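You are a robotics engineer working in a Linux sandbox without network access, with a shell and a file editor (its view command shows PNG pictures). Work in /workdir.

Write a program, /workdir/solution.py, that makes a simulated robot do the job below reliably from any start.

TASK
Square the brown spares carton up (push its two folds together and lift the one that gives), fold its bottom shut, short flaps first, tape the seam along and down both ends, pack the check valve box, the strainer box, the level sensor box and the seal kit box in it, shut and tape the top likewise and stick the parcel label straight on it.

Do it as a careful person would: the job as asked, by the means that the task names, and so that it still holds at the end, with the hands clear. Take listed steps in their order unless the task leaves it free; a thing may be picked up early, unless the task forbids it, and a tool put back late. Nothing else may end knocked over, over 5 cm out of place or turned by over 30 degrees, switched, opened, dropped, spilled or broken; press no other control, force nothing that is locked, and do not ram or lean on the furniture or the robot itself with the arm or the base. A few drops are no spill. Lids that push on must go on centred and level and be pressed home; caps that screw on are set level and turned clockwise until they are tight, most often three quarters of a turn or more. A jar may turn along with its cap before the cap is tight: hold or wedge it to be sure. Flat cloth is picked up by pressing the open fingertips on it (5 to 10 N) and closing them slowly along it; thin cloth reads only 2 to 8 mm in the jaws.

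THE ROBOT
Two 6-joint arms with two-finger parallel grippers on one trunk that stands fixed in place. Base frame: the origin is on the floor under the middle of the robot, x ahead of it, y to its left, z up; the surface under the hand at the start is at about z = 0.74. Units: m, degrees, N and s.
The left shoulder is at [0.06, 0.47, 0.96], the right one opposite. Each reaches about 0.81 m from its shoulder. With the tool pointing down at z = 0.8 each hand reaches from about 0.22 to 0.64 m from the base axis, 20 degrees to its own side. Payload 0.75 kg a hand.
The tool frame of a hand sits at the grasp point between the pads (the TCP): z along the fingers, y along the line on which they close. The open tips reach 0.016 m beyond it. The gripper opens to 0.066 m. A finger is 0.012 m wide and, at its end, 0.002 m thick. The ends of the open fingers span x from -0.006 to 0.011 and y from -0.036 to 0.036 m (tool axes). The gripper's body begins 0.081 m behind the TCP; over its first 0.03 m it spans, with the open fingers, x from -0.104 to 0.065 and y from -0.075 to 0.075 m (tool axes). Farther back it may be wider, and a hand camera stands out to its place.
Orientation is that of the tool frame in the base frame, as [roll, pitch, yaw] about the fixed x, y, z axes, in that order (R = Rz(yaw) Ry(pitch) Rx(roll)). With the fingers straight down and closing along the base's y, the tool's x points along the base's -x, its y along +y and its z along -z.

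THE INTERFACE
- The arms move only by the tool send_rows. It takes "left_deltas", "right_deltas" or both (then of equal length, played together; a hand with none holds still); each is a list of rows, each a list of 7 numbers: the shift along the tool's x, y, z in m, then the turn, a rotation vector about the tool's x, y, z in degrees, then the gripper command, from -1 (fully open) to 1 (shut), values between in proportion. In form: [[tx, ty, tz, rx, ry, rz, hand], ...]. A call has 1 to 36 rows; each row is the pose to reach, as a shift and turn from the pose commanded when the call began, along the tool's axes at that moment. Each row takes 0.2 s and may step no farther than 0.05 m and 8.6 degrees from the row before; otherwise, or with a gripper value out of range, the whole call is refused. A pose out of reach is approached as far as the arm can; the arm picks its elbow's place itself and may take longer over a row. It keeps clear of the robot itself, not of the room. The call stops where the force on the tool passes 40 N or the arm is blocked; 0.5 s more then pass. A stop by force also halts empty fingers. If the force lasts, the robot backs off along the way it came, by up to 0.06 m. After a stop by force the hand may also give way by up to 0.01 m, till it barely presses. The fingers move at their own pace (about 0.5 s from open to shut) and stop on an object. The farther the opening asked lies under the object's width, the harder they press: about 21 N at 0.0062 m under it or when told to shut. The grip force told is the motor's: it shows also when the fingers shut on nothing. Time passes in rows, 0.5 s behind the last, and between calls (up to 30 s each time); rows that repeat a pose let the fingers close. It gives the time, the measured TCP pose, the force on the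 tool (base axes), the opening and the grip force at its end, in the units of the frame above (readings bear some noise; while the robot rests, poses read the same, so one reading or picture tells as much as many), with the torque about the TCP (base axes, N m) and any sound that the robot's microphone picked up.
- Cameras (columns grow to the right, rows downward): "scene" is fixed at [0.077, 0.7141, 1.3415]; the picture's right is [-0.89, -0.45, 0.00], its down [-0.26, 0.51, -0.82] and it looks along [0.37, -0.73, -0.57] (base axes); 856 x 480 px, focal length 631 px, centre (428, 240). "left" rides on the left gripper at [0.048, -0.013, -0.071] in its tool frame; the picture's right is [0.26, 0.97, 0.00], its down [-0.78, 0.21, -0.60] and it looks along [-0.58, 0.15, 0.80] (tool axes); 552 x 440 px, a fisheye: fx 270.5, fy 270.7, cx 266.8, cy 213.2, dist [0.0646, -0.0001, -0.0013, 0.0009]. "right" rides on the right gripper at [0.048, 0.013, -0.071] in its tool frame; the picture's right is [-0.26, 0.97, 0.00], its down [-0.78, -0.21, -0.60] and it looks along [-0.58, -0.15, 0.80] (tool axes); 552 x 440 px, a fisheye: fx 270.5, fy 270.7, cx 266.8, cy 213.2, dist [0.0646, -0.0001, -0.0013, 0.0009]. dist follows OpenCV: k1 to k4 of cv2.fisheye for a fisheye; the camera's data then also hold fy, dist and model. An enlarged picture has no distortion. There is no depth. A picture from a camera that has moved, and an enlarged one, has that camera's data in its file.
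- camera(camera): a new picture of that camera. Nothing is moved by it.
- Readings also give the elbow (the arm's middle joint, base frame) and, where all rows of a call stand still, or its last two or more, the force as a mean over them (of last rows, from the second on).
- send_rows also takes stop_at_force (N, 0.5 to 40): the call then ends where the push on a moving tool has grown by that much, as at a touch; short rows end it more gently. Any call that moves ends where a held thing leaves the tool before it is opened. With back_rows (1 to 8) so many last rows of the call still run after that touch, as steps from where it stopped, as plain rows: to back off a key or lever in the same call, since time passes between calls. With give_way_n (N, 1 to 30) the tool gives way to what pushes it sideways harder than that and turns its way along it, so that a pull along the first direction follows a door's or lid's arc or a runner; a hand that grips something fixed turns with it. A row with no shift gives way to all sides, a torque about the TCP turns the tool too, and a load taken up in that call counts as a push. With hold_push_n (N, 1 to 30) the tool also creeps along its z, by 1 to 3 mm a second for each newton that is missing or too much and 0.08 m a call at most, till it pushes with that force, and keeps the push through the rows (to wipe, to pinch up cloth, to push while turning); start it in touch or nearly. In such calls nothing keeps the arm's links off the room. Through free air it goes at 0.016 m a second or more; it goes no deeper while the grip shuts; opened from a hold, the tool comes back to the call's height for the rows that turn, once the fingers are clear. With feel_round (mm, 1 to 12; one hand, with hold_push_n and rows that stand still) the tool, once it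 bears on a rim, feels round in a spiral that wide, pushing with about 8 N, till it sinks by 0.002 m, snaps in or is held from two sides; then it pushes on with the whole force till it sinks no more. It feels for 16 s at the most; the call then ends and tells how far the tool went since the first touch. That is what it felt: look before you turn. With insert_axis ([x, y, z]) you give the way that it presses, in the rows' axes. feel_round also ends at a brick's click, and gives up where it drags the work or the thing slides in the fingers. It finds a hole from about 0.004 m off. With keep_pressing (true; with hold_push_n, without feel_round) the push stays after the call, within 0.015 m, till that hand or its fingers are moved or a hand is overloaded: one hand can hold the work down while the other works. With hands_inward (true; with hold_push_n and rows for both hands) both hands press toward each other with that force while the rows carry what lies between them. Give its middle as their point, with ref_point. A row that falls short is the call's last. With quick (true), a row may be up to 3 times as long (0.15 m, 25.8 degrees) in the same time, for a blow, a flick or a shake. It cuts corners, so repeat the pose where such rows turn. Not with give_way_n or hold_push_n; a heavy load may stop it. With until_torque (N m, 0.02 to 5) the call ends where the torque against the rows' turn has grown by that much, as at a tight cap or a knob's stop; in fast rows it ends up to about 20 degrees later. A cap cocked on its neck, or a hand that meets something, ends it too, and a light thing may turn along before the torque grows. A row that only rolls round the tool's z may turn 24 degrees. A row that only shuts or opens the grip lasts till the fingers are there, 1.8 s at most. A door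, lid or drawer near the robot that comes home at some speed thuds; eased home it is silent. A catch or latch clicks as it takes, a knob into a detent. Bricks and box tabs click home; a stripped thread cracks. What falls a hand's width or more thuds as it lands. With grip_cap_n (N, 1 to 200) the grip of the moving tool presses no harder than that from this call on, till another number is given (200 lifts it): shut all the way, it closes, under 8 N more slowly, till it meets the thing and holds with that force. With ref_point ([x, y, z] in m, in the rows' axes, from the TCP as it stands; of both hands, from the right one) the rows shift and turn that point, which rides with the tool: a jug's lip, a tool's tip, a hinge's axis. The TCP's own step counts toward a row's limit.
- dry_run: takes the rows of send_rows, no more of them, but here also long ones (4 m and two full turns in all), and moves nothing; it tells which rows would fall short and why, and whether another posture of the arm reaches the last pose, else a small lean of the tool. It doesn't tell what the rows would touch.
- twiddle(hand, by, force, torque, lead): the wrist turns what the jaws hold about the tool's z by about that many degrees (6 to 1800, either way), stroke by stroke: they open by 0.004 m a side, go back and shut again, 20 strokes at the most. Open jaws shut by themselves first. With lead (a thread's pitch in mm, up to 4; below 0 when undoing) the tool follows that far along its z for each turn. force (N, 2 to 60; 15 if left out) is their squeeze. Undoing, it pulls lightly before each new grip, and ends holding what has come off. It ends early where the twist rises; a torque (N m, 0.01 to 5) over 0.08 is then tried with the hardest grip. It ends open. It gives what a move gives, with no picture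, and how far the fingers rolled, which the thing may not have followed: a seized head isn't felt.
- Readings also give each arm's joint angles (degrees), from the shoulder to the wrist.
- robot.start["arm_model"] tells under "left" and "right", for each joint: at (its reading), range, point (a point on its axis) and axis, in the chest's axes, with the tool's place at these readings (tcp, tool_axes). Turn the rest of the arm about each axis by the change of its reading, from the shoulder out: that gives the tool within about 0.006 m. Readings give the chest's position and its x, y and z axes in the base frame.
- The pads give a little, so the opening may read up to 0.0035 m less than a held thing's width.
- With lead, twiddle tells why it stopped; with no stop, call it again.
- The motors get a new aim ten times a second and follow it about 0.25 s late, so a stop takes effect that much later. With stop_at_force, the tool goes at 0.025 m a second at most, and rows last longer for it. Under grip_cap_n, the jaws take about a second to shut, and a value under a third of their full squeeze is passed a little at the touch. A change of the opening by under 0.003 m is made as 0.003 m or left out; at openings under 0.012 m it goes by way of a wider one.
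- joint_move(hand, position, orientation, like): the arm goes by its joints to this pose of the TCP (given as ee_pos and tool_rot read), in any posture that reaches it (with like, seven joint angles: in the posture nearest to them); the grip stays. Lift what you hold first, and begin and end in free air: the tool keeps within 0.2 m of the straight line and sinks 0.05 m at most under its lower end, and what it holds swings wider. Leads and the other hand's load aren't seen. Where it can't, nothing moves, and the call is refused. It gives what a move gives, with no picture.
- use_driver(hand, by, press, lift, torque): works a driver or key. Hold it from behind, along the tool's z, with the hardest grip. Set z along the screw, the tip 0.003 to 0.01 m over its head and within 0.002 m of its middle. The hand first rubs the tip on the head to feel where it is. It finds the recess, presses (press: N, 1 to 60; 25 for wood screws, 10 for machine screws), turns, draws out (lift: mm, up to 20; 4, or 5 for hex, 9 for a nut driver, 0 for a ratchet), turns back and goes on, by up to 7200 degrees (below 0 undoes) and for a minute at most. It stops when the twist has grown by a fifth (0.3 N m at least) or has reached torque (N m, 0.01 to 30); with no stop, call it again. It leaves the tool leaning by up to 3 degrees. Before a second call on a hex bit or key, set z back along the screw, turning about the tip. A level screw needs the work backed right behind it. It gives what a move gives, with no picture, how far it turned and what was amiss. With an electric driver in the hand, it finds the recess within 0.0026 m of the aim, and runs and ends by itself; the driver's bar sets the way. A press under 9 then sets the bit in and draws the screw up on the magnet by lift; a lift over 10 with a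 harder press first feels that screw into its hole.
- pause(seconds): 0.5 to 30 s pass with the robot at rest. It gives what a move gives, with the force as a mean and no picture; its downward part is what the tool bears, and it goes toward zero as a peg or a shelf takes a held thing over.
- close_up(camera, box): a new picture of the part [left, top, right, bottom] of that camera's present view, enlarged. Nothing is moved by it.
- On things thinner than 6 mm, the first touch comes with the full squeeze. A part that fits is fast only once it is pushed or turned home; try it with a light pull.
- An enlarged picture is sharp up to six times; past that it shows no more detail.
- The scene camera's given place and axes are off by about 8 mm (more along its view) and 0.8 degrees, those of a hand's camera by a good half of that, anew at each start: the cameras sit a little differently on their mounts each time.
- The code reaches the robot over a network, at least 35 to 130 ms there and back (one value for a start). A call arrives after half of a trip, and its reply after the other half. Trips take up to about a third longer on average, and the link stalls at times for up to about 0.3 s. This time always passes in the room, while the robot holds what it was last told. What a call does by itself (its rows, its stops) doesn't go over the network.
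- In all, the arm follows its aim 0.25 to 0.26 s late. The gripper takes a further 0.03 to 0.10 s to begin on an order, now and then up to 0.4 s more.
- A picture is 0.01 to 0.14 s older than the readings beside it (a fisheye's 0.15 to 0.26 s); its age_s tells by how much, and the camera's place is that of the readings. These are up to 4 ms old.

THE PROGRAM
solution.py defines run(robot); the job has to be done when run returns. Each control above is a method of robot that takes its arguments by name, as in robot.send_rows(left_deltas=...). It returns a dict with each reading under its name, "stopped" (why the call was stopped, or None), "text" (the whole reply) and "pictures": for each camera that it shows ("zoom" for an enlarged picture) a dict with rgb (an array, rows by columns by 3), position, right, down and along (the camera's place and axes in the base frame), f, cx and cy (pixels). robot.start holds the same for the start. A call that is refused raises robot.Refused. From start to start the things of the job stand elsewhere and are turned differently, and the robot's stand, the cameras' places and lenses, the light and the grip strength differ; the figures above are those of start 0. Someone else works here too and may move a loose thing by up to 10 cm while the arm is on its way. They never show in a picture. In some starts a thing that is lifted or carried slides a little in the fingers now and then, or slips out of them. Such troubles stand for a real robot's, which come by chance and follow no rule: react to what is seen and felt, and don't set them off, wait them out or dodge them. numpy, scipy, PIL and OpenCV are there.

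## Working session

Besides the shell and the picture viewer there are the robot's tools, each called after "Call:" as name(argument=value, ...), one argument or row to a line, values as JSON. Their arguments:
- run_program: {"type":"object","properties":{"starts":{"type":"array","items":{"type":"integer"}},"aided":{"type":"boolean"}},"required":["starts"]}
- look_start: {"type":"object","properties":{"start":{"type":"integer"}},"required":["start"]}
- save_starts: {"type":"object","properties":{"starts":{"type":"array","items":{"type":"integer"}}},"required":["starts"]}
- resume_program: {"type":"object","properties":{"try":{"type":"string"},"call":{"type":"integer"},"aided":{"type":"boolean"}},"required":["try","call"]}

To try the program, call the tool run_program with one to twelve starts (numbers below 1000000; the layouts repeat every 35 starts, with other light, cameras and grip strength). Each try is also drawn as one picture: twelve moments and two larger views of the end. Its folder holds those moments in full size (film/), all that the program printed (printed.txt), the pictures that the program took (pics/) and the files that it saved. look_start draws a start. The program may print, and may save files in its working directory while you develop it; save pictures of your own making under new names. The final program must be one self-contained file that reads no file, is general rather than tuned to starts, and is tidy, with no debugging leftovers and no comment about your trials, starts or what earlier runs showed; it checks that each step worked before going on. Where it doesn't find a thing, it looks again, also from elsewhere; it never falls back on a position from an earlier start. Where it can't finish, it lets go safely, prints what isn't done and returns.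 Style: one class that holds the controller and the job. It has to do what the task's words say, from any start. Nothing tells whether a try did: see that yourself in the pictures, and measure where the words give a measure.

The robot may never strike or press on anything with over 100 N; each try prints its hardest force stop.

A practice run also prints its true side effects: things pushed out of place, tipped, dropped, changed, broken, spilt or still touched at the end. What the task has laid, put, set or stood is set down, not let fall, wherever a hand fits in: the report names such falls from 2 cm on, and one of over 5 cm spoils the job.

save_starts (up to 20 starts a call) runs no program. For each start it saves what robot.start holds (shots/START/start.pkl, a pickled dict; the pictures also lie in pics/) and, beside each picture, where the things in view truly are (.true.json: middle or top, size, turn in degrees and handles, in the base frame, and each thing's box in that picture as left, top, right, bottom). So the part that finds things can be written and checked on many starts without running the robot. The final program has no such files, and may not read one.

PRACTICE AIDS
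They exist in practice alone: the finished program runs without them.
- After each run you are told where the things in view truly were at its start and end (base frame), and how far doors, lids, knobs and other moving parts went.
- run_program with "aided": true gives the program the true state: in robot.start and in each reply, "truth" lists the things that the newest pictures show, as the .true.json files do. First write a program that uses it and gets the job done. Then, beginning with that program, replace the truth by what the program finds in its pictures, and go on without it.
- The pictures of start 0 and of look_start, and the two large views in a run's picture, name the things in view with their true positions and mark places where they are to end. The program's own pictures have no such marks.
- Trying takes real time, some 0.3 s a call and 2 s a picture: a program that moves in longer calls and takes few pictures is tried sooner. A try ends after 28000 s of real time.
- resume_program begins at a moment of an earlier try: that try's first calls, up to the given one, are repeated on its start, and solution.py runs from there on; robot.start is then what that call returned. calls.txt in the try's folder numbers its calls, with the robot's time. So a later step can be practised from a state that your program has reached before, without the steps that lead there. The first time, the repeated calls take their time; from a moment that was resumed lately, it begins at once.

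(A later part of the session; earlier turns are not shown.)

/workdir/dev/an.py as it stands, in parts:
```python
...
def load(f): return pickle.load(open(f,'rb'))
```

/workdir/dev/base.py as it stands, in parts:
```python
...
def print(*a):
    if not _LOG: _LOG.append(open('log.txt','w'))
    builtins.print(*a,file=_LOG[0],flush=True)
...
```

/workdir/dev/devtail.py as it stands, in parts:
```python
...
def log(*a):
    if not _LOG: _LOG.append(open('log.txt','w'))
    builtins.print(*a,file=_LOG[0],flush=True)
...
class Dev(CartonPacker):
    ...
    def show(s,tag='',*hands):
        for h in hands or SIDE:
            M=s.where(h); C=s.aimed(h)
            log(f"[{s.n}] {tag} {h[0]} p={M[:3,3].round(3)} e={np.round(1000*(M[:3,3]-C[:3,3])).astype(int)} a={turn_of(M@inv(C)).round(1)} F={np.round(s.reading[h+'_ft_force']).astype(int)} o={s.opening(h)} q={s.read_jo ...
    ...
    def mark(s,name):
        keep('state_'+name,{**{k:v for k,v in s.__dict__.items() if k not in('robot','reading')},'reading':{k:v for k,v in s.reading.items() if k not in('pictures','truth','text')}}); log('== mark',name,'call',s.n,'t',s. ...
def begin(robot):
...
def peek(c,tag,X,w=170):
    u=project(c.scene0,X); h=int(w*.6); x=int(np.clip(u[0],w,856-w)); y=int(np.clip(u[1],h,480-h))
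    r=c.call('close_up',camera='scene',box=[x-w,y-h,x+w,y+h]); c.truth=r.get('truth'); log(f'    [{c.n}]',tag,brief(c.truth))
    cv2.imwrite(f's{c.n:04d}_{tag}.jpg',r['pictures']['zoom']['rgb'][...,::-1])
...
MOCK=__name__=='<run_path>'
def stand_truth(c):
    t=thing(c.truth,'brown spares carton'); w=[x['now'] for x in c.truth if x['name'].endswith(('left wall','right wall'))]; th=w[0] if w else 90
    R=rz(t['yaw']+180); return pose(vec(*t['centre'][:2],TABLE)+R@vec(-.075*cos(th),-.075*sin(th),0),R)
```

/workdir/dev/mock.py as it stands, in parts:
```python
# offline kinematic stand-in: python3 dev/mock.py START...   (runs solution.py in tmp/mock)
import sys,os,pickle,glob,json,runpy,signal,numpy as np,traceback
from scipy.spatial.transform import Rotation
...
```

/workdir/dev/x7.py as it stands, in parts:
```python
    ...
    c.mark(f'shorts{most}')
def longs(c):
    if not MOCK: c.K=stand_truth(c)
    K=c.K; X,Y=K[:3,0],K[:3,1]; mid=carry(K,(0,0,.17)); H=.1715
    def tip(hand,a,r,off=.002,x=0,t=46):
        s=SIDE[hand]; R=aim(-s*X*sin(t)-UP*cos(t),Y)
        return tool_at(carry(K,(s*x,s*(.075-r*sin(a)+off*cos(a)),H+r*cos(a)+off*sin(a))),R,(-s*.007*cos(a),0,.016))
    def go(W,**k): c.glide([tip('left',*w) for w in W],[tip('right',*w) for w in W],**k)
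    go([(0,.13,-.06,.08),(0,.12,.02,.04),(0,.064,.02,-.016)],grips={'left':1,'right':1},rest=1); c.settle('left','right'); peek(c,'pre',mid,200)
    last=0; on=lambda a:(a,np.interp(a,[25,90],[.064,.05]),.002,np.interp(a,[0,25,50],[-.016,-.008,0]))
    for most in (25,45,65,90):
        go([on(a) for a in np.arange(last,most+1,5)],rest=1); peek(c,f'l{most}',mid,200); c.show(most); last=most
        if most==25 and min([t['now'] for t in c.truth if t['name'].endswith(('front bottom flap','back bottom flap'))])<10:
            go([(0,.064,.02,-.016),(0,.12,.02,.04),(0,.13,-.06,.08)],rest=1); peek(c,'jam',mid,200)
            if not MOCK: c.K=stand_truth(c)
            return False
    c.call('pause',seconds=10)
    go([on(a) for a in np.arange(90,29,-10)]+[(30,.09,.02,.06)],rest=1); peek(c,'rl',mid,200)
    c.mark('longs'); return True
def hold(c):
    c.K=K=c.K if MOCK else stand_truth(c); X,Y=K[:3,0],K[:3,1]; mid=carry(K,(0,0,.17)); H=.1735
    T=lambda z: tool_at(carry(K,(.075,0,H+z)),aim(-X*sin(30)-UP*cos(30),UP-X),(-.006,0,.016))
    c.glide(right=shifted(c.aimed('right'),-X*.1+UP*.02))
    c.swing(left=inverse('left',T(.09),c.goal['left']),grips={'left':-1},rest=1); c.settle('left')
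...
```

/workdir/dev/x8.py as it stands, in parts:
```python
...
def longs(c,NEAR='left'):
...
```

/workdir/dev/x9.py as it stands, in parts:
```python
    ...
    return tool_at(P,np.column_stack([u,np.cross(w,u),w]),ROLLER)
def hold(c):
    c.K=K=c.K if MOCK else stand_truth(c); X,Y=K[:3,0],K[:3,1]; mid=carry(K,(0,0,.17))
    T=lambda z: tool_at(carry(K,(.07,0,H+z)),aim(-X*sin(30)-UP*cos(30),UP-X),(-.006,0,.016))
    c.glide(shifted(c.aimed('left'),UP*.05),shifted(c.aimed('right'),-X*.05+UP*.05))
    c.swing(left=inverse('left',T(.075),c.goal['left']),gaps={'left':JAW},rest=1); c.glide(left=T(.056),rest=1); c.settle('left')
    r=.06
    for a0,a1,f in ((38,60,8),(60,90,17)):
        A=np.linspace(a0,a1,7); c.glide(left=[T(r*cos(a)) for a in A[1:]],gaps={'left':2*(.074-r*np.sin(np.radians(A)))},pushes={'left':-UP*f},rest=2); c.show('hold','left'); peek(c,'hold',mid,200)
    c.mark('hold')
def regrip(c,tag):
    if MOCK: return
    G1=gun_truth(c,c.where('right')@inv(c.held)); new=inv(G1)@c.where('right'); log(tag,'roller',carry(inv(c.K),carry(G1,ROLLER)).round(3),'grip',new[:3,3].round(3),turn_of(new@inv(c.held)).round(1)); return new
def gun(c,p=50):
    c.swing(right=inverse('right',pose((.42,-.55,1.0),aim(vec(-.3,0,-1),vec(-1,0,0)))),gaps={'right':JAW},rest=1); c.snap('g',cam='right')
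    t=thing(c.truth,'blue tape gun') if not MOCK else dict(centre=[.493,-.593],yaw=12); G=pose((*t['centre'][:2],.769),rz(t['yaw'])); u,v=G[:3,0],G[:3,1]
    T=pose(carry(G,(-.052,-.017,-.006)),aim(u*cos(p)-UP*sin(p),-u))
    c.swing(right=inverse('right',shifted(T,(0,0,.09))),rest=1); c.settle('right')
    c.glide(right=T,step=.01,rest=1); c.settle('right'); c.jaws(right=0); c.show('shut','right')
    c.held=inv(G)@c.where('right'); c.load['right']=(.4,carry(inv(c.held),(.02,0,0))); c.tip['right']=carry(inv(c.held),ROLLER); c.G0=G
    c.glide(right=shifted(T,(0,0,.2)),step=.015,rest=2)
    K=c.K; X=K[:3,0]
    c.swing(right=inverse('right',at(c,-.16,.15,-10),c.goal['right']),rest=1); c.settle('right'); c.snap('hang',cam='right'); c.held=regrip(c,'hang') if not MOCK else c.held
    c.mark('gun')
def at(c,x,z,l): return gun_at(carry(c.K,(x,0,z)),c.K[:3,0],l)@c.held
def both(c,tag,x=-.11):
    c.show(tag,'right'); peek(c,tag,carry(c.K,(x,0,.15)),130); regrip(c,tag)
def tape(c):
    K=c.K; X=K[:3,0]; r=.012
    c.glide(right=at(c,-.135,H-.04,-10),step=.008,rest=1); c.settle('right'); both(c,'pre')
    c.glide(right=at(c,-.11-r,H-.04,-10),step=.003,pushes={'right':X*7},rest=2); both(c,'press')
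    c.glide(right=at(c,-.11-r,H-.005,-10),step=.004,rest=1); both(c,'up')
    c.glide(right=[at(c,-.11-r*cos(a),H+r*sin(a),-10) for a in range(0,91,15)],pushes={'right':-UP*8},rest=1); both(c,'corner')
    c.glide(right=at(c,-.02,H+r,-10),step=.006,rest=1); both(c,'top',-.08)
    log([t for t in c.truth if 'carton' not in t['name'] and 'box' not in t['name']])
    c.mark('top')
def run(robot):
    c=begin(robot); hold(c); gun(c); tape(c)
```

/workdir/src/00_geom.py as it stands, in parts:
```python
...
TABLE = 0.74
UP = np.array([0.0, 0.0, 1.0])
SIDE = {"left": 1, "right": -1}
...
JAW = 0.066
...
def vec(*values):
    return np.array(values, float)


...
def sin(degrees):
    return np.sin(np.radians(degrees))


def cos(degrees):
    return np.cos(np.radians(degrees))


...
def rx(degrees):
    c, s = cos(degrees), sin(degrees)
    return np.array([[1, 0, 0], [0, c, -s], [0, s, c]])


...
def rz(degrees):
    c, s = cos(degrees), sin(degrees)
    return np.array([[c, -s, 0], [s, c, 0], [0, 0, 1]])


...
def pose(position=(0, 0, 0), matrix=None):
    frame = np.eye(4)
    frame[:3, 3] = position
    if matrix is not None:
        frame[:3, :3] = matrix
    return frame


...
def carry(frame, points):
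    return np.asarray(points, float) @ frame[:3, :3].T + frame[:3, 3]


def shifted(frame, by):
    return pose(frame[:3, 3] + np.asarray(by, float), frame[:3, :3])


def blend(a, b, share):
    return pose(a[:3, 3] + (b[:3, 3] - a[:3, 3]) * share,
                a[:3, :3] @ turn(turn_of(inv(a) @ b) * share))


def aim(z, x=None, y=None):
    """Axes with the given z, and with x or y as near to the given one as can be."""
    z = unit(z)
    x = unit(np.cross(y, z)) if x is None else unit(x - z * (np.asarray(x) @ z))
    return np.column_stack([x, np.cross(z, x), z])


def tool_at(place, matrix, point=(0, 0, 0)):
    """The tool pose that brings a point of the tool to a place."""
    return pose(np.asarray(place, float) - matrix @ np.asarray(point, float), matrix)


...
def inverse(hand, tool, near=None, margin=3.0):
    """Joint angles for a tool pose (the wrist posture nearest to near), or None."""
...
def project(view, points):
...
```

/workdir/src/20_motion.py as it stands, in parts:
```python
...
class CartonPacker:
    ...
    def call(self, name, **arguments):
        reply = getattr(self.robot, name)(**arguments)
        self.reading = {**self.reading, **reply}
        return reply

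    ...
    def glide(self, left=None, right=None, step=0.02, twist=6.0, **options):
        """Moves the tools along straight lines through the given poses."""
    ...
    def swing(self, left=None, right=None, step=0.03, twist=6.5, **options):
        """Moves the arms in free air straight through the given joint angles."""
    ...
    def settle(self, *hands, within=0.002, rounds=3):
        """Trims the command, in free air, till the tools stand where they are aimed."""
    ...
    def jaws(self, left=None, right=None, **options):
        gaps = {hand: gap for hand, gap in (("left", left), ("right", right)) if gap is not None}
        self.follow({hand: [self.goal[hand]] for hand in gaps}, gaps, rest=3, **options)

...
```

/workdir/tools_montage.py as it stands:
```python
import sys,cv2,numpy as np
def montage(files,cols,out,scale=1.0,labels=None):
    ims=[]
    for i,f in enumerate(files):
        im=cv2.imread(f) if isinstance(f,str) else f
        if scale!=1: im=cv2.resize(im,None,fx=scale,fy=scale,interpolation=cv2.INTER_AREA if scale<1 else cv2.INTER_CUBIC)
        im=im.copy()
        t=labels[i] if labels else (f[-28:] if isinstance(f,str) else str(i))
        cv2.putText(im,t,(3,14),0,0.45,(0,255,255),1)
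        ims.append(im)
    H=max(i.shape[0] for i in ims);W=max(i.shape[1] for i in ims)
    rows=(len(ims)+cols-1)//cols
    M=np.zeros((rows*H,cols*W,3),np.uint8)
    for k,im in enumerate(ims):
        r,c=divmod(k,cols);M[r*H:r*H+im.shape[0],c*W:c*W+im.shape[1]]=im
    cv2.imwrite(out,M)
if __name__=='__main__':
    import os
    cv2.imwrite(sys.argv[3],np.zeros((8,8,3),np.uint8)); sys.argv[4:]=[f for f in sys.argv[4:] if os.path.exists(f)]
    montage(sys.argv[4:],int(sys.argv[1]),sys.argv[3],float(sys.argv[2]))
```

```bash
cd /workdir; ./lg 026_start14; ./mt 026_start14 3 0.5
```

```text
[86] hold l p=[ 0.4   -0.041  0.956] e=[-2  2 -5] a=[0.7 0.6 0. ] F=[ 7 -8  6] o=0.0445 q=[ 48  43  48  25  73 126]
    [87] hold C=[0.327, -0.096, 0.864] yaw -105.0 tilt 90 bbf=40 fbf=49 ftf=1 lbf=87 lw=90 rbf=87 rw=90
STOP 88 stopped in row 8 (left hand): the force on the tool passed its limit at 40 N
[88] hold l p=[ 0.402 -0.042  0.954] e=[0 0 0] a=[0. 0. 0.] F=[-3  5  2] o=0.0283 q=[ 48  42  52  27  69 122]
    [89] hold C=[0.34, -0.1, 0.864] yaw -106.0 tilt 90 bbf=40 fbf=46 ftf=-2 lbf=87 lw=90 rbf=86 rw=90
== mark hold call 89 t 181.4 wall 54
STOP 90 stopped in row 1 (left hand): the held thing left the tool; the commanded pose is now the measured one
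    [91] g C=[0.341, -0.102, 0.864] yaw -105.0 tilt 90 bbf=40 fbf=42 ftf=-2 lbf=87 lw=90 rbf=86 rw=90
[100] shut r p=[ 0.447 -0.62   0.763] e=[1 0 0] a=[ 0.1 -0.2  0.1] F=[-4  1  7] o=0.0219 q=[ -35   30  127  105   31 -145]
    [104] hang C=[0.341, -0.102, 0.864] yaw -105.0 tilt 90 gun=[0.349, -0.345, 1.02] y76.0 t91 bbf=40 fbf=42 ftf=-2 lbf=87 lw=90 rbf=86
== mark gun call 104 t 208.2 wall 85
[106] pre r p=[ 0.361 -0.314  1.056] e=[-1  0 -1] a=[-0.3 -0.1  0.1] F=[-2 -1  0] o=0.0221 q=[ 47 -25 129 -50  52 -94]
    [107] pre C=[0.342, -0.102, 0.864] yaw -105.0 tilt 90 gun=[0.353, -0.321, 1.002] y73.0 t91 bbf=40 fbf=42 ftf=-2 lbf=87 lw=90 rbf=86
[108] press r p=[ 0.361 -0.293  1.058] e=[-2  8  1] a=[ 0.8 -0.2  1.4] F=[ -6 -10  -9] o=0.0221 q=[ 50 -22 126 -50  52 -92]
    [109] press C=[0.347, -0.091, 0.864] yaw -105.0 tilt 90 gun=[0.354, -0.299, 1.004] y76.0 t91 bbf=40 fbf=39 ftf=-1 lbf=86 lw=90 rbf=86
[110] up r p=[ 0.362 -0.29   1.09 ] e=[-2 12 -2] a=[ 0.7 -0.1  1.9] F=[  3   1 -12] o=0.0221 q=[ 50 -23 121 -46  56 -99]
    [111] up C=[0.348, -0.089, 0.864] yaw -105.0 tilt 90 gun=[0.354, -0.296, 1.036] y77.0 t91 bbf=40 fbf=39 ftf=-1 lbf=86 lw=90 rbf=86
[112] corner r p=[ 0.362 -0.291  1.095] e=[ -3  -1 -15] a=[-1.7  1.4 -0. ] F=[ -6 -10 -10] o=0.0221 q=[  50  -22  118  -46   61 -100]
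    [113] corner C=[0.348, -0.089, 0.864] yaw -105.0 tilt 90 gun=[0.353, -0.299, 1.041] y83.0 t90 bbf=40 fbf=39 ftf=-1 lbf=86 lw=90 rbf=86
[114] top r p=[ 0.381 -0.206  1.093] e=[  0  -5 -16] a=[-4.   1.6  0.7] F=[ -5 -14  -8] o=0.0243 q=[ 58  -6 103 -48  66 -96]
    [115] top C=[0.358, -0.046, 0.864] yaw -105.0 tilt 90 gun=[0.37, -0.224, 1.042] y-113.0 t89 bbf=39 fbf=40 ftf=-1 lbf=86 lw=90 rbf=86 rw=90
[{'name': 'parcel label', 'centre': [0.577, 0.062, 0.815], 'size': [0.076, 0.114, 0.0], 'yaw': -93.0, 'tilt': 0, 'foot_top_z': [0.814, 0.816]}, {'name': 'blue tape gun', 'centre': [0.37, -0.224, 1.042
== mark top call 115 t 221.7 wall 101
```

View /workdir/tmp/m.png

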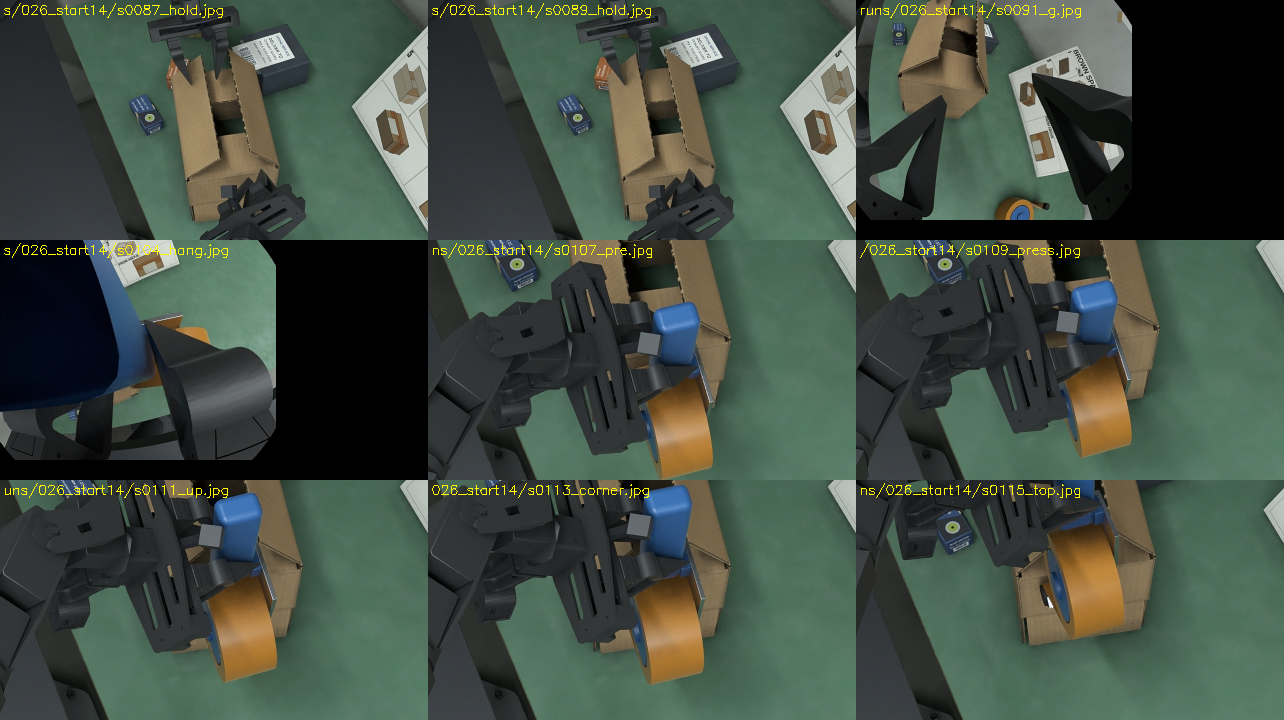

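```bash
cd /workdir; python3 - <<'E'
s=open('dev/x9.py').read()
a=s.index('def hold(c)'); b=s.index('def regrip')
s=s[:a]+'''def longs(c):
    if not MOCK: c.K=stand_truth(c)
    K=c.K; mid=carry(K,(0,0,.17))
    def pinch(hand,a,back=0,K=K,dz=0,t=55):
        s=SIDE[hand]; F=K@pose((0,s*.073,.1715+dz),rx(s*a))
        return F@pose((s*.088,0,.052),aim(vec(-s*sin(t),0,-cos(t)),UP))@pose((0,0,-back))
    def go(W,**k): c.glide([pinch('left',*w) for w in W],[pinch('right',*w) for w in W],**k)
    c.swing(*[inverse(h,pinch(h,0,.08),c.goal[h]) for h in SIDE],gaps={'left':.05,'right':.05},rest=1); c.settle('left','right')
    go([(0,0)],step=.01,rest=1); c.settle('left','right'); c.jaws(0,0)
    c.K=K2=pose((.39,-.115,TABLE),rz(80)); X,Y=K2[:3,0],K2[:3,1]
    go([(a,0,blend(K,K2,min(a/25,1)),-.005) for a in np.linspace(0,74,16)],rest=1,twist=5); c.call('pause',seconds=10)
    c.glide(left=[pinch('left',a,0,K2) for a in np.linspace(72,42,6)],twist=5); c.jaws(left=.025)
    T=lambda y,z: tool_at(carry(K2,(.07,y,H+z)),aim(-X*sin(30)-UP*cos(30),UP-X),(-.006,0,.016))
    c.glide(left=[pinch('left',42,.06,K2),shifted(pinch('left',42,.06,K2),UP*.03)],step=.015)
    c.glide(left=[T(.012,.085),T(.012,.055)],gaps={'left':JAW},rest=1); c.settle('left'); peek(c,'over',mid,200)
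    c.glide(left=[T(.012,.038),T(.005,.027),T(0,.017)],step=.006,gaps={'left':[JAW,JAW,.055]},pushes={'left':-UP*6},rest=2); c.show('half','left'); peek(c,'half',mid,200)
    c.jaws(right=.012); c.glide(right=[pinch('right',70,.05,K2),shifted(pinch('right',70,.09,K2),UP*.04)],step=.012,rest=1); peek(c,'out',mid,200)
    c.glide(left=T(0,0),step=.004,gaps={'left':[.055,.046]},pushes={'left':-UP*17},rest=2); c.show('hold','left'); peek(c,'hold',mid,200)
    if not MOCK:
        c.K=stand_truth(c); log(c.K); assert min(t['now'] for t in c.truth if t['name'].endswith(('front bottom flap','back bottom flap')))>80
    c.mark('hold')
'''+s[b:]
s=s.replace("hold(c); gun(c)","longs(c); gun(c)").replace("carry(c.K,(x,0,.15)),130","carry(c.K,(x,0,.15)),150")
open('dev/x9.py','w').write(s)
E
./mk dev/x9.py 023_start14 shorts136; timeout 100 python3 dev/mock.py 14; grep "q=" tmp/mock/log.txt | cut -c1-150
```

```text
resume call 58
14 ok t=88
[76] half l p=[ 0.405 -0.04   0.93 ] e=[  2   3 -17] a=[1.5 1.  0.2] F=[0 0 1] o=0.055 q=[ 48  45  49  25  71 125]
[81] hold l p=[ 0.4   -0.033  0.888] e=[ -3  11 -42] a=[ 4.2  2.7 -0. ] F=[0 0 1] o=0.046 q=[ 48  47  53  25  69 123]
[90] shut r p=[ 0.446 -0.62   0.762] e=[ 0  0 -1] a=[0.1 0.1 0. ] F=[0 1 1] o=0.0 q=[ -35   30  127  105   31 -145]
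[96] pre r p=[ 0.362 -0.315  1.057] e=[ 0  0 -1] a=[-0.1  0.1 -0. ] F=[0 1 1] o=0.0 q=[ 47 -25 128 -50  52 -94]
[98] press r p=[ 0.363 -0.29   1.064] e=[-1 12  6] a=[ 2.1 -0.5  1.3] F=[0 1 1] o=0.0 q=[ 50 -22 126 -50  52 -92]
[100] up r p=[ 0.36  -0.293  1.106] e=[-4  9 13] a=[ 3.1 -1.3  1.5] F=[0 1 1] o=0.0 q=[ 50 -25 120 -46  57 -99]
[102] corner r p=[ 0.365 -0.291  1.101] e=[ -1   0 -10] a=[-1.2  1.4 -0.2] F=[0 1 1] o=0.0 q=[  50  -21  117  -45   61 -100]
[104] top r p=[ 0.381 -0.203  1.101] e=[-1 -1 -9] a=[-1.2  1.1 -0.2] F=[0 1 1] o=0.0 q=[ 58  -6 102 -48  66 -93]
```

Call:
resume_program(
  try="023_start14",
  call=58,
  aided=true,
)

```text
start 14: the program ran to its end; ended at 220 s after 46 calls; force stops 0; side effects: pk carton back bottom is still touched; pk carton front bottom is still touched; pk gun is still touched; picture: runs/027_start14/film.png
truly, at the start (base frame, m): brown spares carton middle [0.417, -0.181, 0.742], turned -88.0 degrees; check valve box middle [0.47, 0.027, 0.757], turned -165.0 degrees; brown spares carton inside top [0.375, -0.183, 0.818], turned -88.0 degrees; strainer box middle [0.405, 0.126, 0.76], turned 55.0 degrees; level sensor box middle [0.302, 0.059, 0.755], turned 96.0 degrees; seal kit box middle [0.488, 0.253, 0.754], turned 151.0 degrees; parcel label middle [0.577, 0.062, 0.815], turned -93.0 degrees; brown spares carton left bottom flap middle [0.333, -0.149, 0.748], turned to 0.0 degrees (shut 90.0, open 0.0); brown spares carton left wall middle [0.415, -0.146, 0.748], turned to 2.0 degrees (shut 90.0, open 0.0); brown spares carton front bottom flap middle [0.33, -0.185, 0.742], turned to 0.0 degrees (shut 90.0, open 0.0); brown spares carton left top flap middle [0.498, -0.143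, 0.748], turned to 0.0 degrees (shut 90.0, open 0.0); brown spares carton front top flap middle [0.503, -0.178, 0.742], turned to 0.0 degrees (shut 90.0, open 0.0); brown spares carton back bottom flap middle [0.336, -0.334, 0.751], turned to 0.0 degrees (shut 90.0, open 0.0); brown spares carton back wall middle [0.422, -0.331, 0.751], turned to 178.0 degrees (shut 90.0, open 0.0); brown spares carton back top flap middle [0.508, -0.328, 0.751], turned to 0.0 degrees (shut 90.0, open 0.0); label feeder middle [0.603, 0.061, 0.777], turned -93.0 degrees
truly, at the end (base frame, m): brown spares carton middle [0.321, -0.09, 0.864], turned -106.0 degrees; check valve box middle [0.47, 0.027, 0.757], turned -165.0 degrees; brown spares carton inside top [0.394, -0.111, 0.906], turned -106.0 degrees; strainer box middle [0.405, 0.127, 0.76], turned 55.0 degrees; level sensor box middle [0.302, 0.059, 0.755], turned 96.0 degrees; seal kit box middle [0.488, 0.253, 0.754], turned 151.0 degrees; parcel label middle [0.577, 0.062, 0.815], turned -93.0 degrees; brown spares carton left bottom flap middle [0.412, -0.042, 0.908], turned to 90.0 degrees (shut 90.0, open 0.0); brown spares carton front bottom flap middle [0.357, -0.101, 0.912], turned to 90.3 degrees (shut 90.0, open 0.0); brown spares carton left wall middle [0.424, -0.006, 0.864], turned to 87.8 degrees (shut 90.0, open 0.0); blue tape gun middle [0.364, -0.242, 1.052], turned -129.0 degrees; brown spares carton back bottom flap middle [0.43, -0.127, 0.912], turned to 90.3 degrees (shut 90.0, open 0.0); brown spares carton back wall middle [0.467, -0.137, 0.864], turned to 92.2 degrees (shut 90.0, open 0.0); brown spares carton right bottom flap middle [0.375, -0.185, 0.908], turned to 90.0 degrees (shut 90.0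, open 0.0); brown spares carton left top flap middle [0.424, -0.006, 0.781], turned to -0.0 degrees (shut 90.0, open 0.0); brown spares carton front top flap middle [0.321, -0.091, 0.778], turned to 0.5 degrees (shut 90.0, open 0.0)
truly, parts that move: brown spares carton left bottom flap turns from 90 (shut) to 0 (open) degrees: 0 at the start, 0 to 90 on the way, 90 at the end; brown spares carton left wall turns from 90 (shut) to 0 (open) degrees: 2 at the start, 2 to 89.8 on the way, 87.8 at the end; brown spares carton front bottom flap turns from 90 (shut) to 0 (open) degrees: 0 at the start, 0 to 90.3 on the way, 90.3 at the end; brown spares carton left top flap turns from 90 (shut) to 0 (open) degrees: 0 at the start, 0 to 0 on the way, -0 at the end; brown spares carton front top flap turns from 90 (shut) to 0 (open) degrees: 0 at the start, 0 to 0.7 on the way, 0.5 at the end; brown spares carton back bottom flap turns from 90 (shut) to 0 (open) degrees: 0 at the start, 0 to 90.3 on the way, 90.3 at the end; brown spares carton back wall turns from 90 (shut) to 0 (open) degrees: 178 at the start, 90.2 to 178 on the way, 92.2 at the end; brown spares carton back top flap turns from 90 (shut) to 0 (open) degrees: 0 at the start, -0.9 to 0.4 on the way, 0.4 at the end
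```

```bash
cd /workdir; ./lg 027_start14 | cut -c1-170; ./mt 027_start14 3 0.5; grep -o "'name': 'blue tape gun.*" runs/027_start14/log.txt
```

```text
    [73] over C=[0.317, -0.09, 0.864] yaw -105.0 tilt 90 bbf=71 btf=-1 fbf=40 lbf=88 lw=88 rbf=89 rw=88
[74] half l p=[ 0.397 -0.045  0.951] e=[-6 -2  3] a=[-0.4  0.4 -0.7] F=[-15  15   6] o=0.0556 q=[ 49  43  50  26  71 124]
    [75] half C=[0.319, -0.091, 0.864] yaw -105.0 tilt 90 bbf=71 fbf=56 lbf=88 lw=88 rbf=89 rw=88
    [78] out C=[0.321, -0.091, 0.864] yaw -106.0 tilt 90 bbf=70 fbf=56 lbf=89 lw=88 rbf=89 rw=88
[79] hold l p=[ 0.4   -0.045  0.927] e=[-3 -2 -3] a=[-0.2  0.8  0.2] F=[ 10 -11  22] o=0.0451 q=[ 49  44  52  27  68 124]
    [80] hold C=[0.32, -0.091, 0.864] yaw -106.0 tilt 90 bbf=90 fbf=90 ftf=1 lbf=90 lw=88 rbf=90 rw=88
== mark hold call 80 t 176.9 wall 33
    [82] g C=[0.32, -0.091, 0.864] yaw -106.0 tilt 90 bbf=90 fbf=90 ftf=1 lbf=90 lw=88 rbf=90
[88] shut r p=[ 0.447 -0.622  0.764] e=[ 1 -1  1] a=[-0.2 -0.4 -0.2] F=[-4  2  8] o=0.0217 q=[ -35   29  128  106   31 -146]
    [93] hang C=[0.32, -0.091, 0.864] yaw -106.0 tilt 90 gun=[0.347, -0.343, 1.02] y82.0 t90 bbf=90 fbf=90 ftf=1 lbf=90 lw=88 rbf=90
== mark gun call 93 t 206.9 wall 54
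[95] pre r p=[ 0.36  -0.313  1.056] e=[ 0  0 -1] a=[-0.1 -0.   0.2] F=[ -8  -6 -10] o=0.0217 q=[ 47 -25 129 -50  52 -94]
    [96] pre C=[0.32, -0.091, 0.864] yaw -106.0 tilt 90 gun=[0.352, -0.318, 1.002] y83.0 t90 bbf=90 fbf=90 ftf=1 lbf=90 lw=88 rbf=90
[97] press r p=[ 0.361 -0.291  1.065] e=[-2  9  7] a=[ 0.3 -0.6  2.1] F=[ -6 -12  -8] o=0.0228 q=[ 50 -23 126 -50  52 -94]
    [98] press C=[0.32, -0.091, 0.864] yaw -106.0 tilt 90 gun=[0.353, -0.301, 1.01] y82.0 t90 bbf=90 fbf=90 ftf=1 lbf=90 lw=88 rbf=90
[99] up r p=[ 0.361 -0.29   1.097] e=[-1 10  4] a=[ 0.7 -0.6  2.2] F=[  2   0 -13] o=0.0229 q=[  50  -24  120  -46   56 -100]
    [100] up C=[0.32, -0.091, 0.864] yaw -106.0 tilt 90 gun=[0.353, -0.3, 1.043] y91.0 t89 bbf=90 fbf=90 ftf=1 lbf=90 lw=88 rbf=90
[101] corner r p=[ 0.363 -0.292  1.101] e=[-2 -3 -9] a=[-1.5  1.   0.3] F=[ -5 -12 -10] o=0.0222 q=[  50  -22  117  -45   60 -102]
    [102] corner C=[0.32, -0.091, 0.864] yaw -106.0 tilt 90 gun=[0.353, -0.301, 1.046] y97.0 t88 bbf=90 fbf=90 ftf=1 lbf=90 lw=88 rbf=90
SOUND 103 rip
[103] top r p=[ 0.382 -0.209  1.099] e=[  2  -9 -10] a=[-5.1  0.9  1.1] F=[ -6 -20 -12] o=0.0298 q=[ 58  -7 103 -49  67 -97]
    [104] top C=[0.321, -0.09, 0.864] yaw -106.0 tilt 90 gun=[0.364, -0.242, 1.052] y-129.0 t77 bbf=90 fbf=90 lbf=90 lw=88 rbf=90
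[{'name': 'parcel label', 'centre': [0.577, 0.062, 0.815], 'size': [0.076, 0.114, 0.0], 'yaw': -93.0, 'tilt': 0, 'foot_top_z': [0.814, 0.816]}, {'name': 'blue tape gun', 
== mark top call 104 t 220.4 wall 67
'name': 'blue tape gun', 'centre': [0.364, -0.242, 1.052], 'size': [0.307, 0.125, 0.058], 'yaw': -129.0, 'tilt': 77, 'foot_top_z': [0.886, 1.219], 'handles': [[0.382, -0.2, 1.136]]}]
```

View /workdir/tmp/m.png

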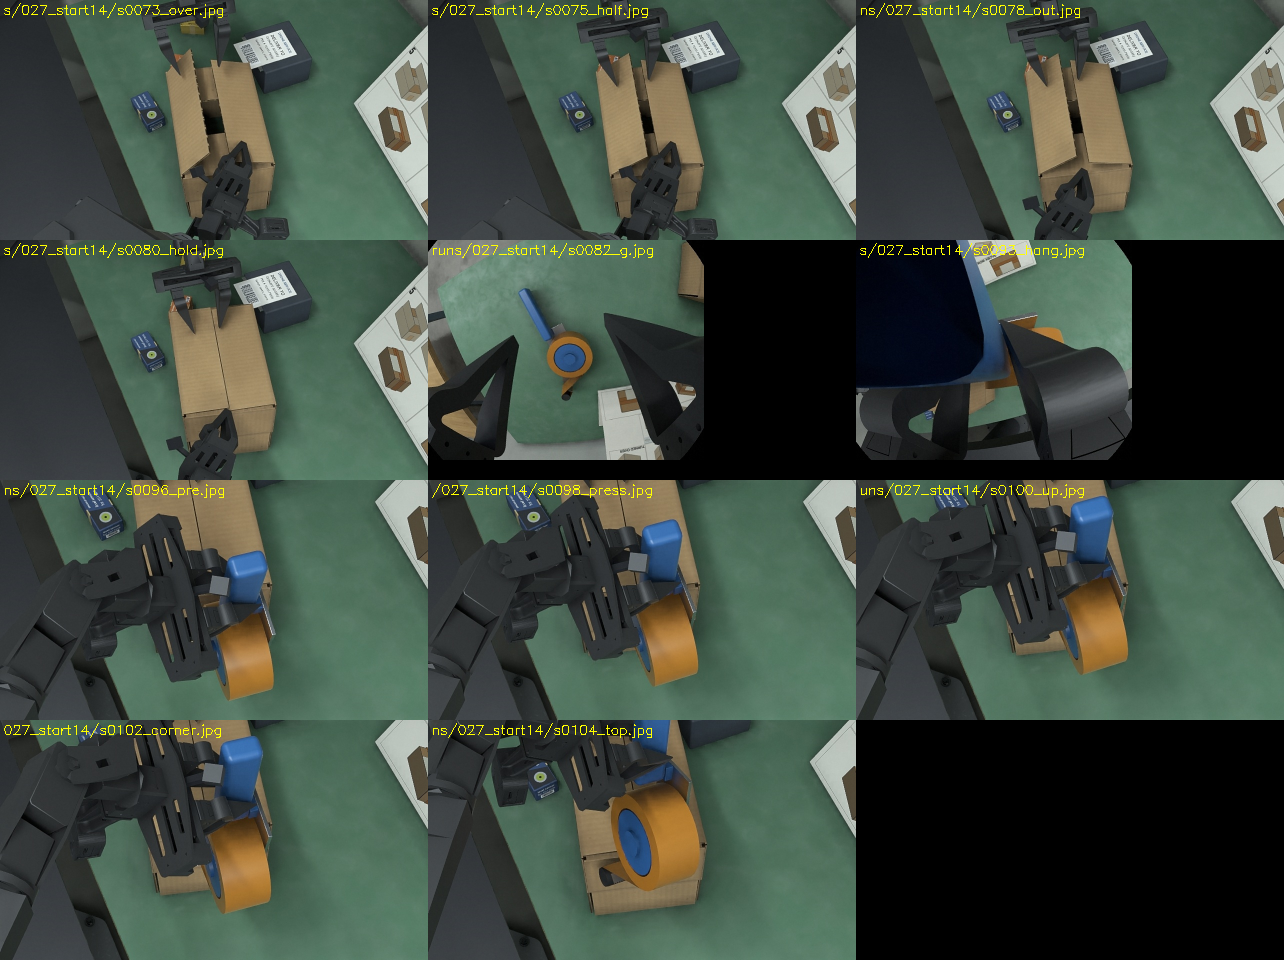

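```bash
cd /workdir
sed -i "s/^MOCK=.*/import os; MOCK=bool(os.environ.get('MOCKRUN'))/" dev/devtail.py; sed -i "s/^import sys,os,pickle,glob,json,runpy,signal,numpy as np,traceback/&\nos.environ['MOCKRUN']='1'/" dev/mock.py
python3 - <<'E'
s=open('dev/x9.py').read()
a=s.index('def tape(c)')
s=s[:a]+'''def tape(c):
    K=c.K; X=K[:3,0]; r=.012
    c.glide(right=at(c,-.135,H-.045,0),step=.008,rest=1); c.settle('right'); both(c,'pre'); c.held=regrip(c,'pre') if not MOCK else c.held
    c.glide(right=at(c,-.11-r,H-.045,0),step=.003,pushes={'right':X*2.5},rest=2); both(c,'press')
    c.mark('press')
    c.glide(right=at(c,-.11-r,H-.02,0),step=.004,pushes={'right':X*2.5+UP*2},rest=1); both(c,'up')
    c.glide(right=at(c,-.11-r,H+.005,0),step=.004,pushes={'right':X*1+UP*3},rest=1); both(c,'up')
    c.glide(right=at(c,-.11-r,H+.025,0),step=.004,pushes={'right':UP*3},rest=1); both(c,'above')
    c.mark('above')
    c.glide(right=[at(c,-.11,H+.022,-10),at(c,-.10,H+r,-18)],step=.004,twist=3,pushes={'right':X*2},rest=1); both(c,'corner')
    c.glide(right=at(c,-.095,H+r,-18),step=.002,pushes={'right':-UP*7+X*2},rest=1); both(c,'down')
    for x in (-.06,-.02): c.glide(right=at(c,x,H+r,-18),step=.005,pushes={'right':-UP*7+X*3},rest=1); both(c,'top',-.08)
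    c.mark('top')
def run(robot):
    c=begin(robot); c.K=c.K if MOCK else stand_truth(c); gun(c); tape(c)
'''
open('dev/x9.py','w').write(s)
E
./mk dev/x9.py 027_start14 hold; timeout 100 python3 dev/mock.py 14; grep -c "q=" tmp/mock/log.txt
```

```text
resume call 80
14 ok t=50
10
```

Call:
resume_program(
  try="027_start14",
  call=80,
  aided=true,
)

```text
start 14: the program crashed; ended at 183 s after 2 calls; force stops 0; side effects: pk carton back bottom is still touched; pk carton front bottom is still touched; picture: runs/028_start14/film.png
truly, at the start (base frame, m): brown spares carton middle [0.417, -0.181, 0.742], turned -88.0 degrees; check valve box middle [0.47, 0.027, 0.757], turned -165.0 degrees; brown spares carton inside top [0.375, -0.183, 0.818], turned -88.0 degrees; strainer box middle [0.405, 0.126, 0.76], turned 55.0 degrees; level sensor box middle [0.302, 0.059, 0.755], turned 96.0 degrees; seal kit box middle [0.488, 0.253, 0.754], turned 151.0 degrees; parcel label middle [0.577, 0.062, 0.815], turned -93.0 degrees; brown spares carton left bottom flap middle [0.333, -0.149, 0.748], turned to 0.0 degrees (shut 90.0, open 0.0); brown spares carton left wall middle [0.415, -0.146, 0.748], turned to 2.0 degrees (shut 90.0, open 0.0); brown spares carton front bottom flap middle [0.33, -0.185, 0.742], turned to 0.0 degrees (shut 90.0, open 0.0); brown spares carton left top flap middle [0.498, -0.143, 0.748], turned to 0.0 degrees (shut 90.0, open 0.0); brown spares carton front top flap middle [0.503, -0.178, 0.742], turned to 0.0 degrees (shut 90.0, open 0.0); brown spares carton back bottom flap middle [0.336, -0.334, 0.751], turned to 0.0 degrees (shut 90.0, open 0.0); brown spares carton back wall middle [0.422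, -0.331, 0.751], turned to 178.0 degrees (shut 90.0, open 0.0); brown spares carton back top flap middle [0.508, -0.328, 0.751], turned to 0.0 degrees (shut 90.0, open 0.0); label feeder middle [0.603, 0.061, 0.777], turned -93.0 degrees
truly, at the end (base frame, m): brown spares carton middle [0.32, -0.091, 0.864], turned -106.0 degrees; check valve box middle [0.47, 0.027, 0.757], turned -165.0 degrees; brown spares carton inside top [0.394, -0.111, 0.906], turned -106.0 degrees; strainer box middle [0.405, 0.127, 0.76], turned 55.0 degrees; level sensor box middle [0.302, 0.059, 0.755], turned 96.0 degrees; seal kit box middle [0.488, 0.253, 0.754], turned 151.0 degrees; parcel label middle [0.577, 0.062, 0.815], turned -93.0 degrees; brown spares carton left bottom flap middle [0.412, -0.043, 0.908], turned to 90.0 degrees (shut 90.0, open 0.0); brown spares carton front bottom flap middle [0.357, -0.101, 0.912], turned to 90.3 degrees (shut 90.0, open 0.0); brown spares carton left wall middle [0.424, -0.006, 0.864], turned to 87.8 degrees (shut 90.0, open 0.0); brown spares carton back bottom flap middle [0.43, -0.127, 0.912], turned to 90.3 degrees (shut 90.0, open 0.0); brown spares carton back wall middle [0.467, -0.137, 0.864], turned to 92.2 degrees (shut 90.0, open 0.0); brown spares carton right bottom flap middle [0.375, -0.185, 0.908], turned to 90.0 degrees (shut 90.0, open 0.0); brown spares carton left top flap middle [0.424, -0.006, 0.781], turned to -0.0 degrees (shut 90.0, open 0.0); brown spares carton front top flap middle [0.321, -0.091, 0.778], turned to 0.7 degrees (shut 90.0, open 0.0); brown spares carton back top flap middle [0.467, -0.137, 0.778], turned to 0.4 degrees (shut 90.0, open 0.0)
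truly, parts that move: brown spares carton left bottom flap turns from 90 (shut) to 0 (open) degrees: 0 at the start, 0 to 90 on the way, 90 at the end; brown spares carton left wall turns from 90 (shut) to 0 (open) degrees: 2 at the start, 2 to 89.8 on the way, 87.8 at the end; brown spares carton front bottom flap turns from 90 (shut) to 0 (open) degrees: 0 at the start, 0 to 90.3 on the way, 90.3 at the end; brown spares carton left top flap turns from 90 (shut) to 0 (open) degrees: 0 at the start, 0 to 0 on the way, -0 at the end; brown spares carton front top flap turns from 90 (shut) to 0 (open) degrees: 0 at the start, 0 to 0.7 on the way, 0.7 at the end; brown spares carton back bottom flap turns from 90 (shut) to 0 (open) degrees: 0 at the start, 0 to 90.3 on the way, 90.3 at the end; brown spares carton back wall turns from 90 (shut) to 0 (open) degrees: 178 at the start, 90.2 to 178 on the way, 92.2 at the end; brown spares carton back top flap turns from 90 (shut) to 0 (open) degrees: 0 at the start, -0.9 to 0.4 on the way, 0.4 at the end
Traceback (most recent call last):
  File "solution.py", line 547, in run
    c=begin(robot); c.K=c.K if MOCK else stand_truth(c); gun(c); tape(c)
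                                                         ~~~^^^
  File "solution.py", line 521, in gun
    t=thing(c.truth,'blue tape gun') if not MOCK else dict(centre=[.493,-.593],yaw=12); G=pose((*t['centre'][:2],.769),rz(t['yaw'])); u,v=G[:3,0],G[:3,1]
      ~~~~~^^^^^^^^^^^^^^^^^^^^^^^^^
  File "solution.py", line 421, in thing
    def thing(tr,n): return [t for t in tr if t['name']==n][0]
                            ~~~~~~~~~~~~~~~~~~~~~~~~~~~~~~~^^^
IndexError: list index out of range
```

```bash
cd /workdir; cat dev/an.py; python3 - <<'E'
exec(open('dev/an.py').read())
v,t=pickle.load(open('runs/027_start14/s0082.pkl','rb'))
print([x['name'][-18:] for x in t])
G=pose((.493,-.593,.769),rz(12))
im=cv2.resize(v['rgb'][...,::-1],None,fx=3,fy=3,interpolation=cv2.INTER_CUBIC)
a=np.linspace(0,360,60)
for P in (np.c_[.037+.053*cos(a),.0095+.053*sin(a),.024+0*a],np.c_[.1415+.012*cos(a),-.0505+.012*sin(a),.024+0*a],np.array([[u,-.017+s*.011,.015] for u in np.linspace(-.1535,-.034,20) for s in(-1,1)])):
    for u in project(v,carry(G,P)): cv2.circle(im,tuple(int(x) for x in u*3+1),1,(0,0,255),-1)
cv2.imwrite('tmp/m.png',im[200:1050,450:1200])
E
```

```text
import sys,os,glob
sys.path.insert(0,'/workdir'); os.chdir('/workdir')
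exec(''.join(open(f).read() for f in sorted(glob.glob('src/*.py')) if '99_' not in f)+open('dev/devtail.py').read()+open('dev/consts.py').read())
from tools_montage import montage
cv2.imwrite('tmp/m.png',np.zeros((8,8,3),np.uint8))
def load(f): return pickle.load(open(f,'rb'))
['rown spares carton', 'check valve box', 'ares carton inside', 'strainer box', 'level sensor box', 'seal kit box', 'parcel label', 'n left bottom flap', ' front bottom flap', 's carton left wall', 'n back bottom flap', 's carton back wall', ' right bottom flap', 'rton left top flap', 'ton front top flap', 'rton back top flap']
```

View /workdir/tmp/m.png

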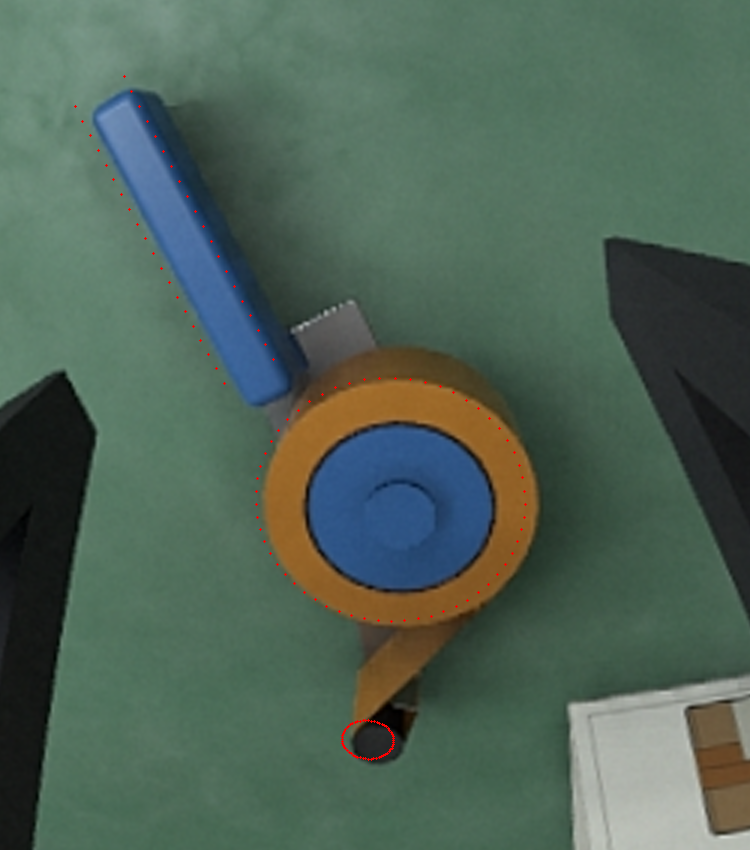

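```bash
cd /workdir; sed -i "s/t=thing(c.truth,'blue tape gun') if not MOCK else dict(centre=\[.493,-.593\],yaw=12)/t=dict(centre=[.494,-.589],yaw=12)/; s/; c.snap('g',cam='right')//" dev/x9.py; ./mk dev/x9.py 027_start14 hold; timeout 100 python3 dev/mock.py 14
```

```text
resume call 80
14 ok t=51
```

Call:
resume_program(
  try="027_start14",
  call=80,
  aided=true,
)

```text
start 14: the program ran to its end; ended at 226 s after 29 calls; force stops 0; side effects: pk carton back bottom is still touched; pk carton front bottom is still touched; pk gun is still touched; picture: runs/029_start14/film.png
truly, at the start (base frame, m): brown spares carton middle [0.417, -0.181, 0.742], turned -88.0 degrees; check valve box middle [0.47, 0.027, 0.757], turned -165.0 degrees; brown spares carton inside top [0.375, -0.183, 0.818], turned -88.0 degrees; strainer box middle [0.405, 0.126, 0.76], turned 55.0 degrees; level sensor box middle [0.302, 0.059, 0.755], turned 96.0 degrees; seal kit box middle [0.488, 0.253, 0.754], turned 151.0 degrees; parcel label middle [0.577, 0.062, 0.815], turned -93.0 degrees; brown spares carton left bottom flap middle [0.333, -0.149, 0.748], turned to 0.0 degrees (shut 90.0, open 0.0); brown spares carton left wall middle [0.415, -0.146, 0.748], turned to 2.0 degrees (shut 90.0, open 0.0); brown spares carton front bottom flap middle [0.33, -0.185, 0.742], turned to 0.0 degrees (shut 90.0, open 0.0); brown spares carton left top flap middle [0.498, -0.143, 0.748], turned to 0.0 degrees (shut 90.0, open 0.0); brown spares carton front top flap middle [0.503, -0.178, 0.742], turned to 0.0 degrees (shut 90.0, open 0.0); brown spares carton back bottom flap middle [0.336, -0.334, 0.751], turned to 0.0 degrees (shut 90.0, open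 0.0); brown spares carton back wall middle [0.422, -0.331, 0.751], turned to 178.0 degrees (shut 90.0, open 0.0); brown spares carton back top flap middle [0.508, -0.328, 0.751], turned to 0.0 degrees (shut 90.0, open 0.0); label feeder middle [0.603, 0.061, 0.777], turned -93.0 degrees
truly, at the end (base frame, m): brown spares carton middle [0.32, -0.091, 0.864], turned -106.0 degrees; check valve box middle [0.47, 0.027, 0.757], turned -165.0 degrees; brown spares carton inside top [0.394, -0.111, 0.906], turned -106.0 degrees; strainer box middle [0.405, 0.127, 0.76], turned 55.0 degrees; level sensor box middle [0.302, 0.059, 0.755], turned 96.0 degrees; seal kit box middle [0.488, 0.253, 0.754], turned 151.0 degrees; parcel label middle [0.577, 0.062, 0.815], turned -93.0 degrees; brown spares carton left bottom flap middle [0.412, -0.043, 0.908], turned to 90.0 degrees (shut 90.0, open 0.0); brown spares carton front bottom flap middle [0.357, -0.101, 0.912], turned to 90.3 degrees (shut 90.0, open 0.0); brown spares carton left wall middle [0.424, -0.006, 0.864], turned to 87.8 degrees (shut 90.0, open 0.0); blue tape gun middle [0.357, -0.217, 1.044], turned 75.0 degrees; brown spares carton back bottom flap middle [0.43, -0.127, 0.912], turned to 90.3 degrees (shut 90.0, open 0.0); brown spares carton back wall middle [0.467, -0.137, 0.864], turned to 92.2 degrees (shut 90.0, open 0.0); brown spares carton right bottom flap middle [0.375, -0.185, 0.908], turned to 90.0 degrees (shut 90.0, open 0.0); brown spares carton front top flap middle [0.321, -0.091, 0.778], turned to 0.7 degrees (shut 90.0, open 0.0); brown spares carton back top flap middle [0.467, -0.137, 0.778], turned to 0.4 degrees (shut 90.0, open 0.0)
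truly, parts that move: brown spares carton left bottom flap turns from 90 (shut) to 0 (open) degrees: 0 at the start, 0 to 90 on the way, 90 at the end; brown spares carton left wall turns from 90 (shut) to 0 (open) degrees: 2 at the start, 2 to 87.8 on the way, 87.8 at the end; brown spares carton front bottom flap turns from 90 (shut) to 0 (open) degrees: 0 at the start, 0 to 90.3 on the way, 90.3 at the end; brown spares carton left top flap turns from 90 (shut) to 0 (open) degrees: 0 at the start, 0 to 0 on the way, -0 at the end; brown spares carton front top flap turns from 90 (shut) to 0 (open) degrees: 0 at the start, 0 to 0.7 on the way, 0.7 at the end; brown spares carton back bottom flap turns from 90 (shut) to 0 (open) degrees: 0 at the start, 0 to 90.3 on the way, 90.3 at the end; brown spares carton back wall turns from 90 (shut) to 0 (open) degrees: 178 at the start, 92.2 to 178 on the way, 92.2 at the end; brown spares carton back top flap turns from 90 (shut) to 0 (open) degrees: 0 at the start, 0 to 0.4 on the way, 0.4 at the end
```

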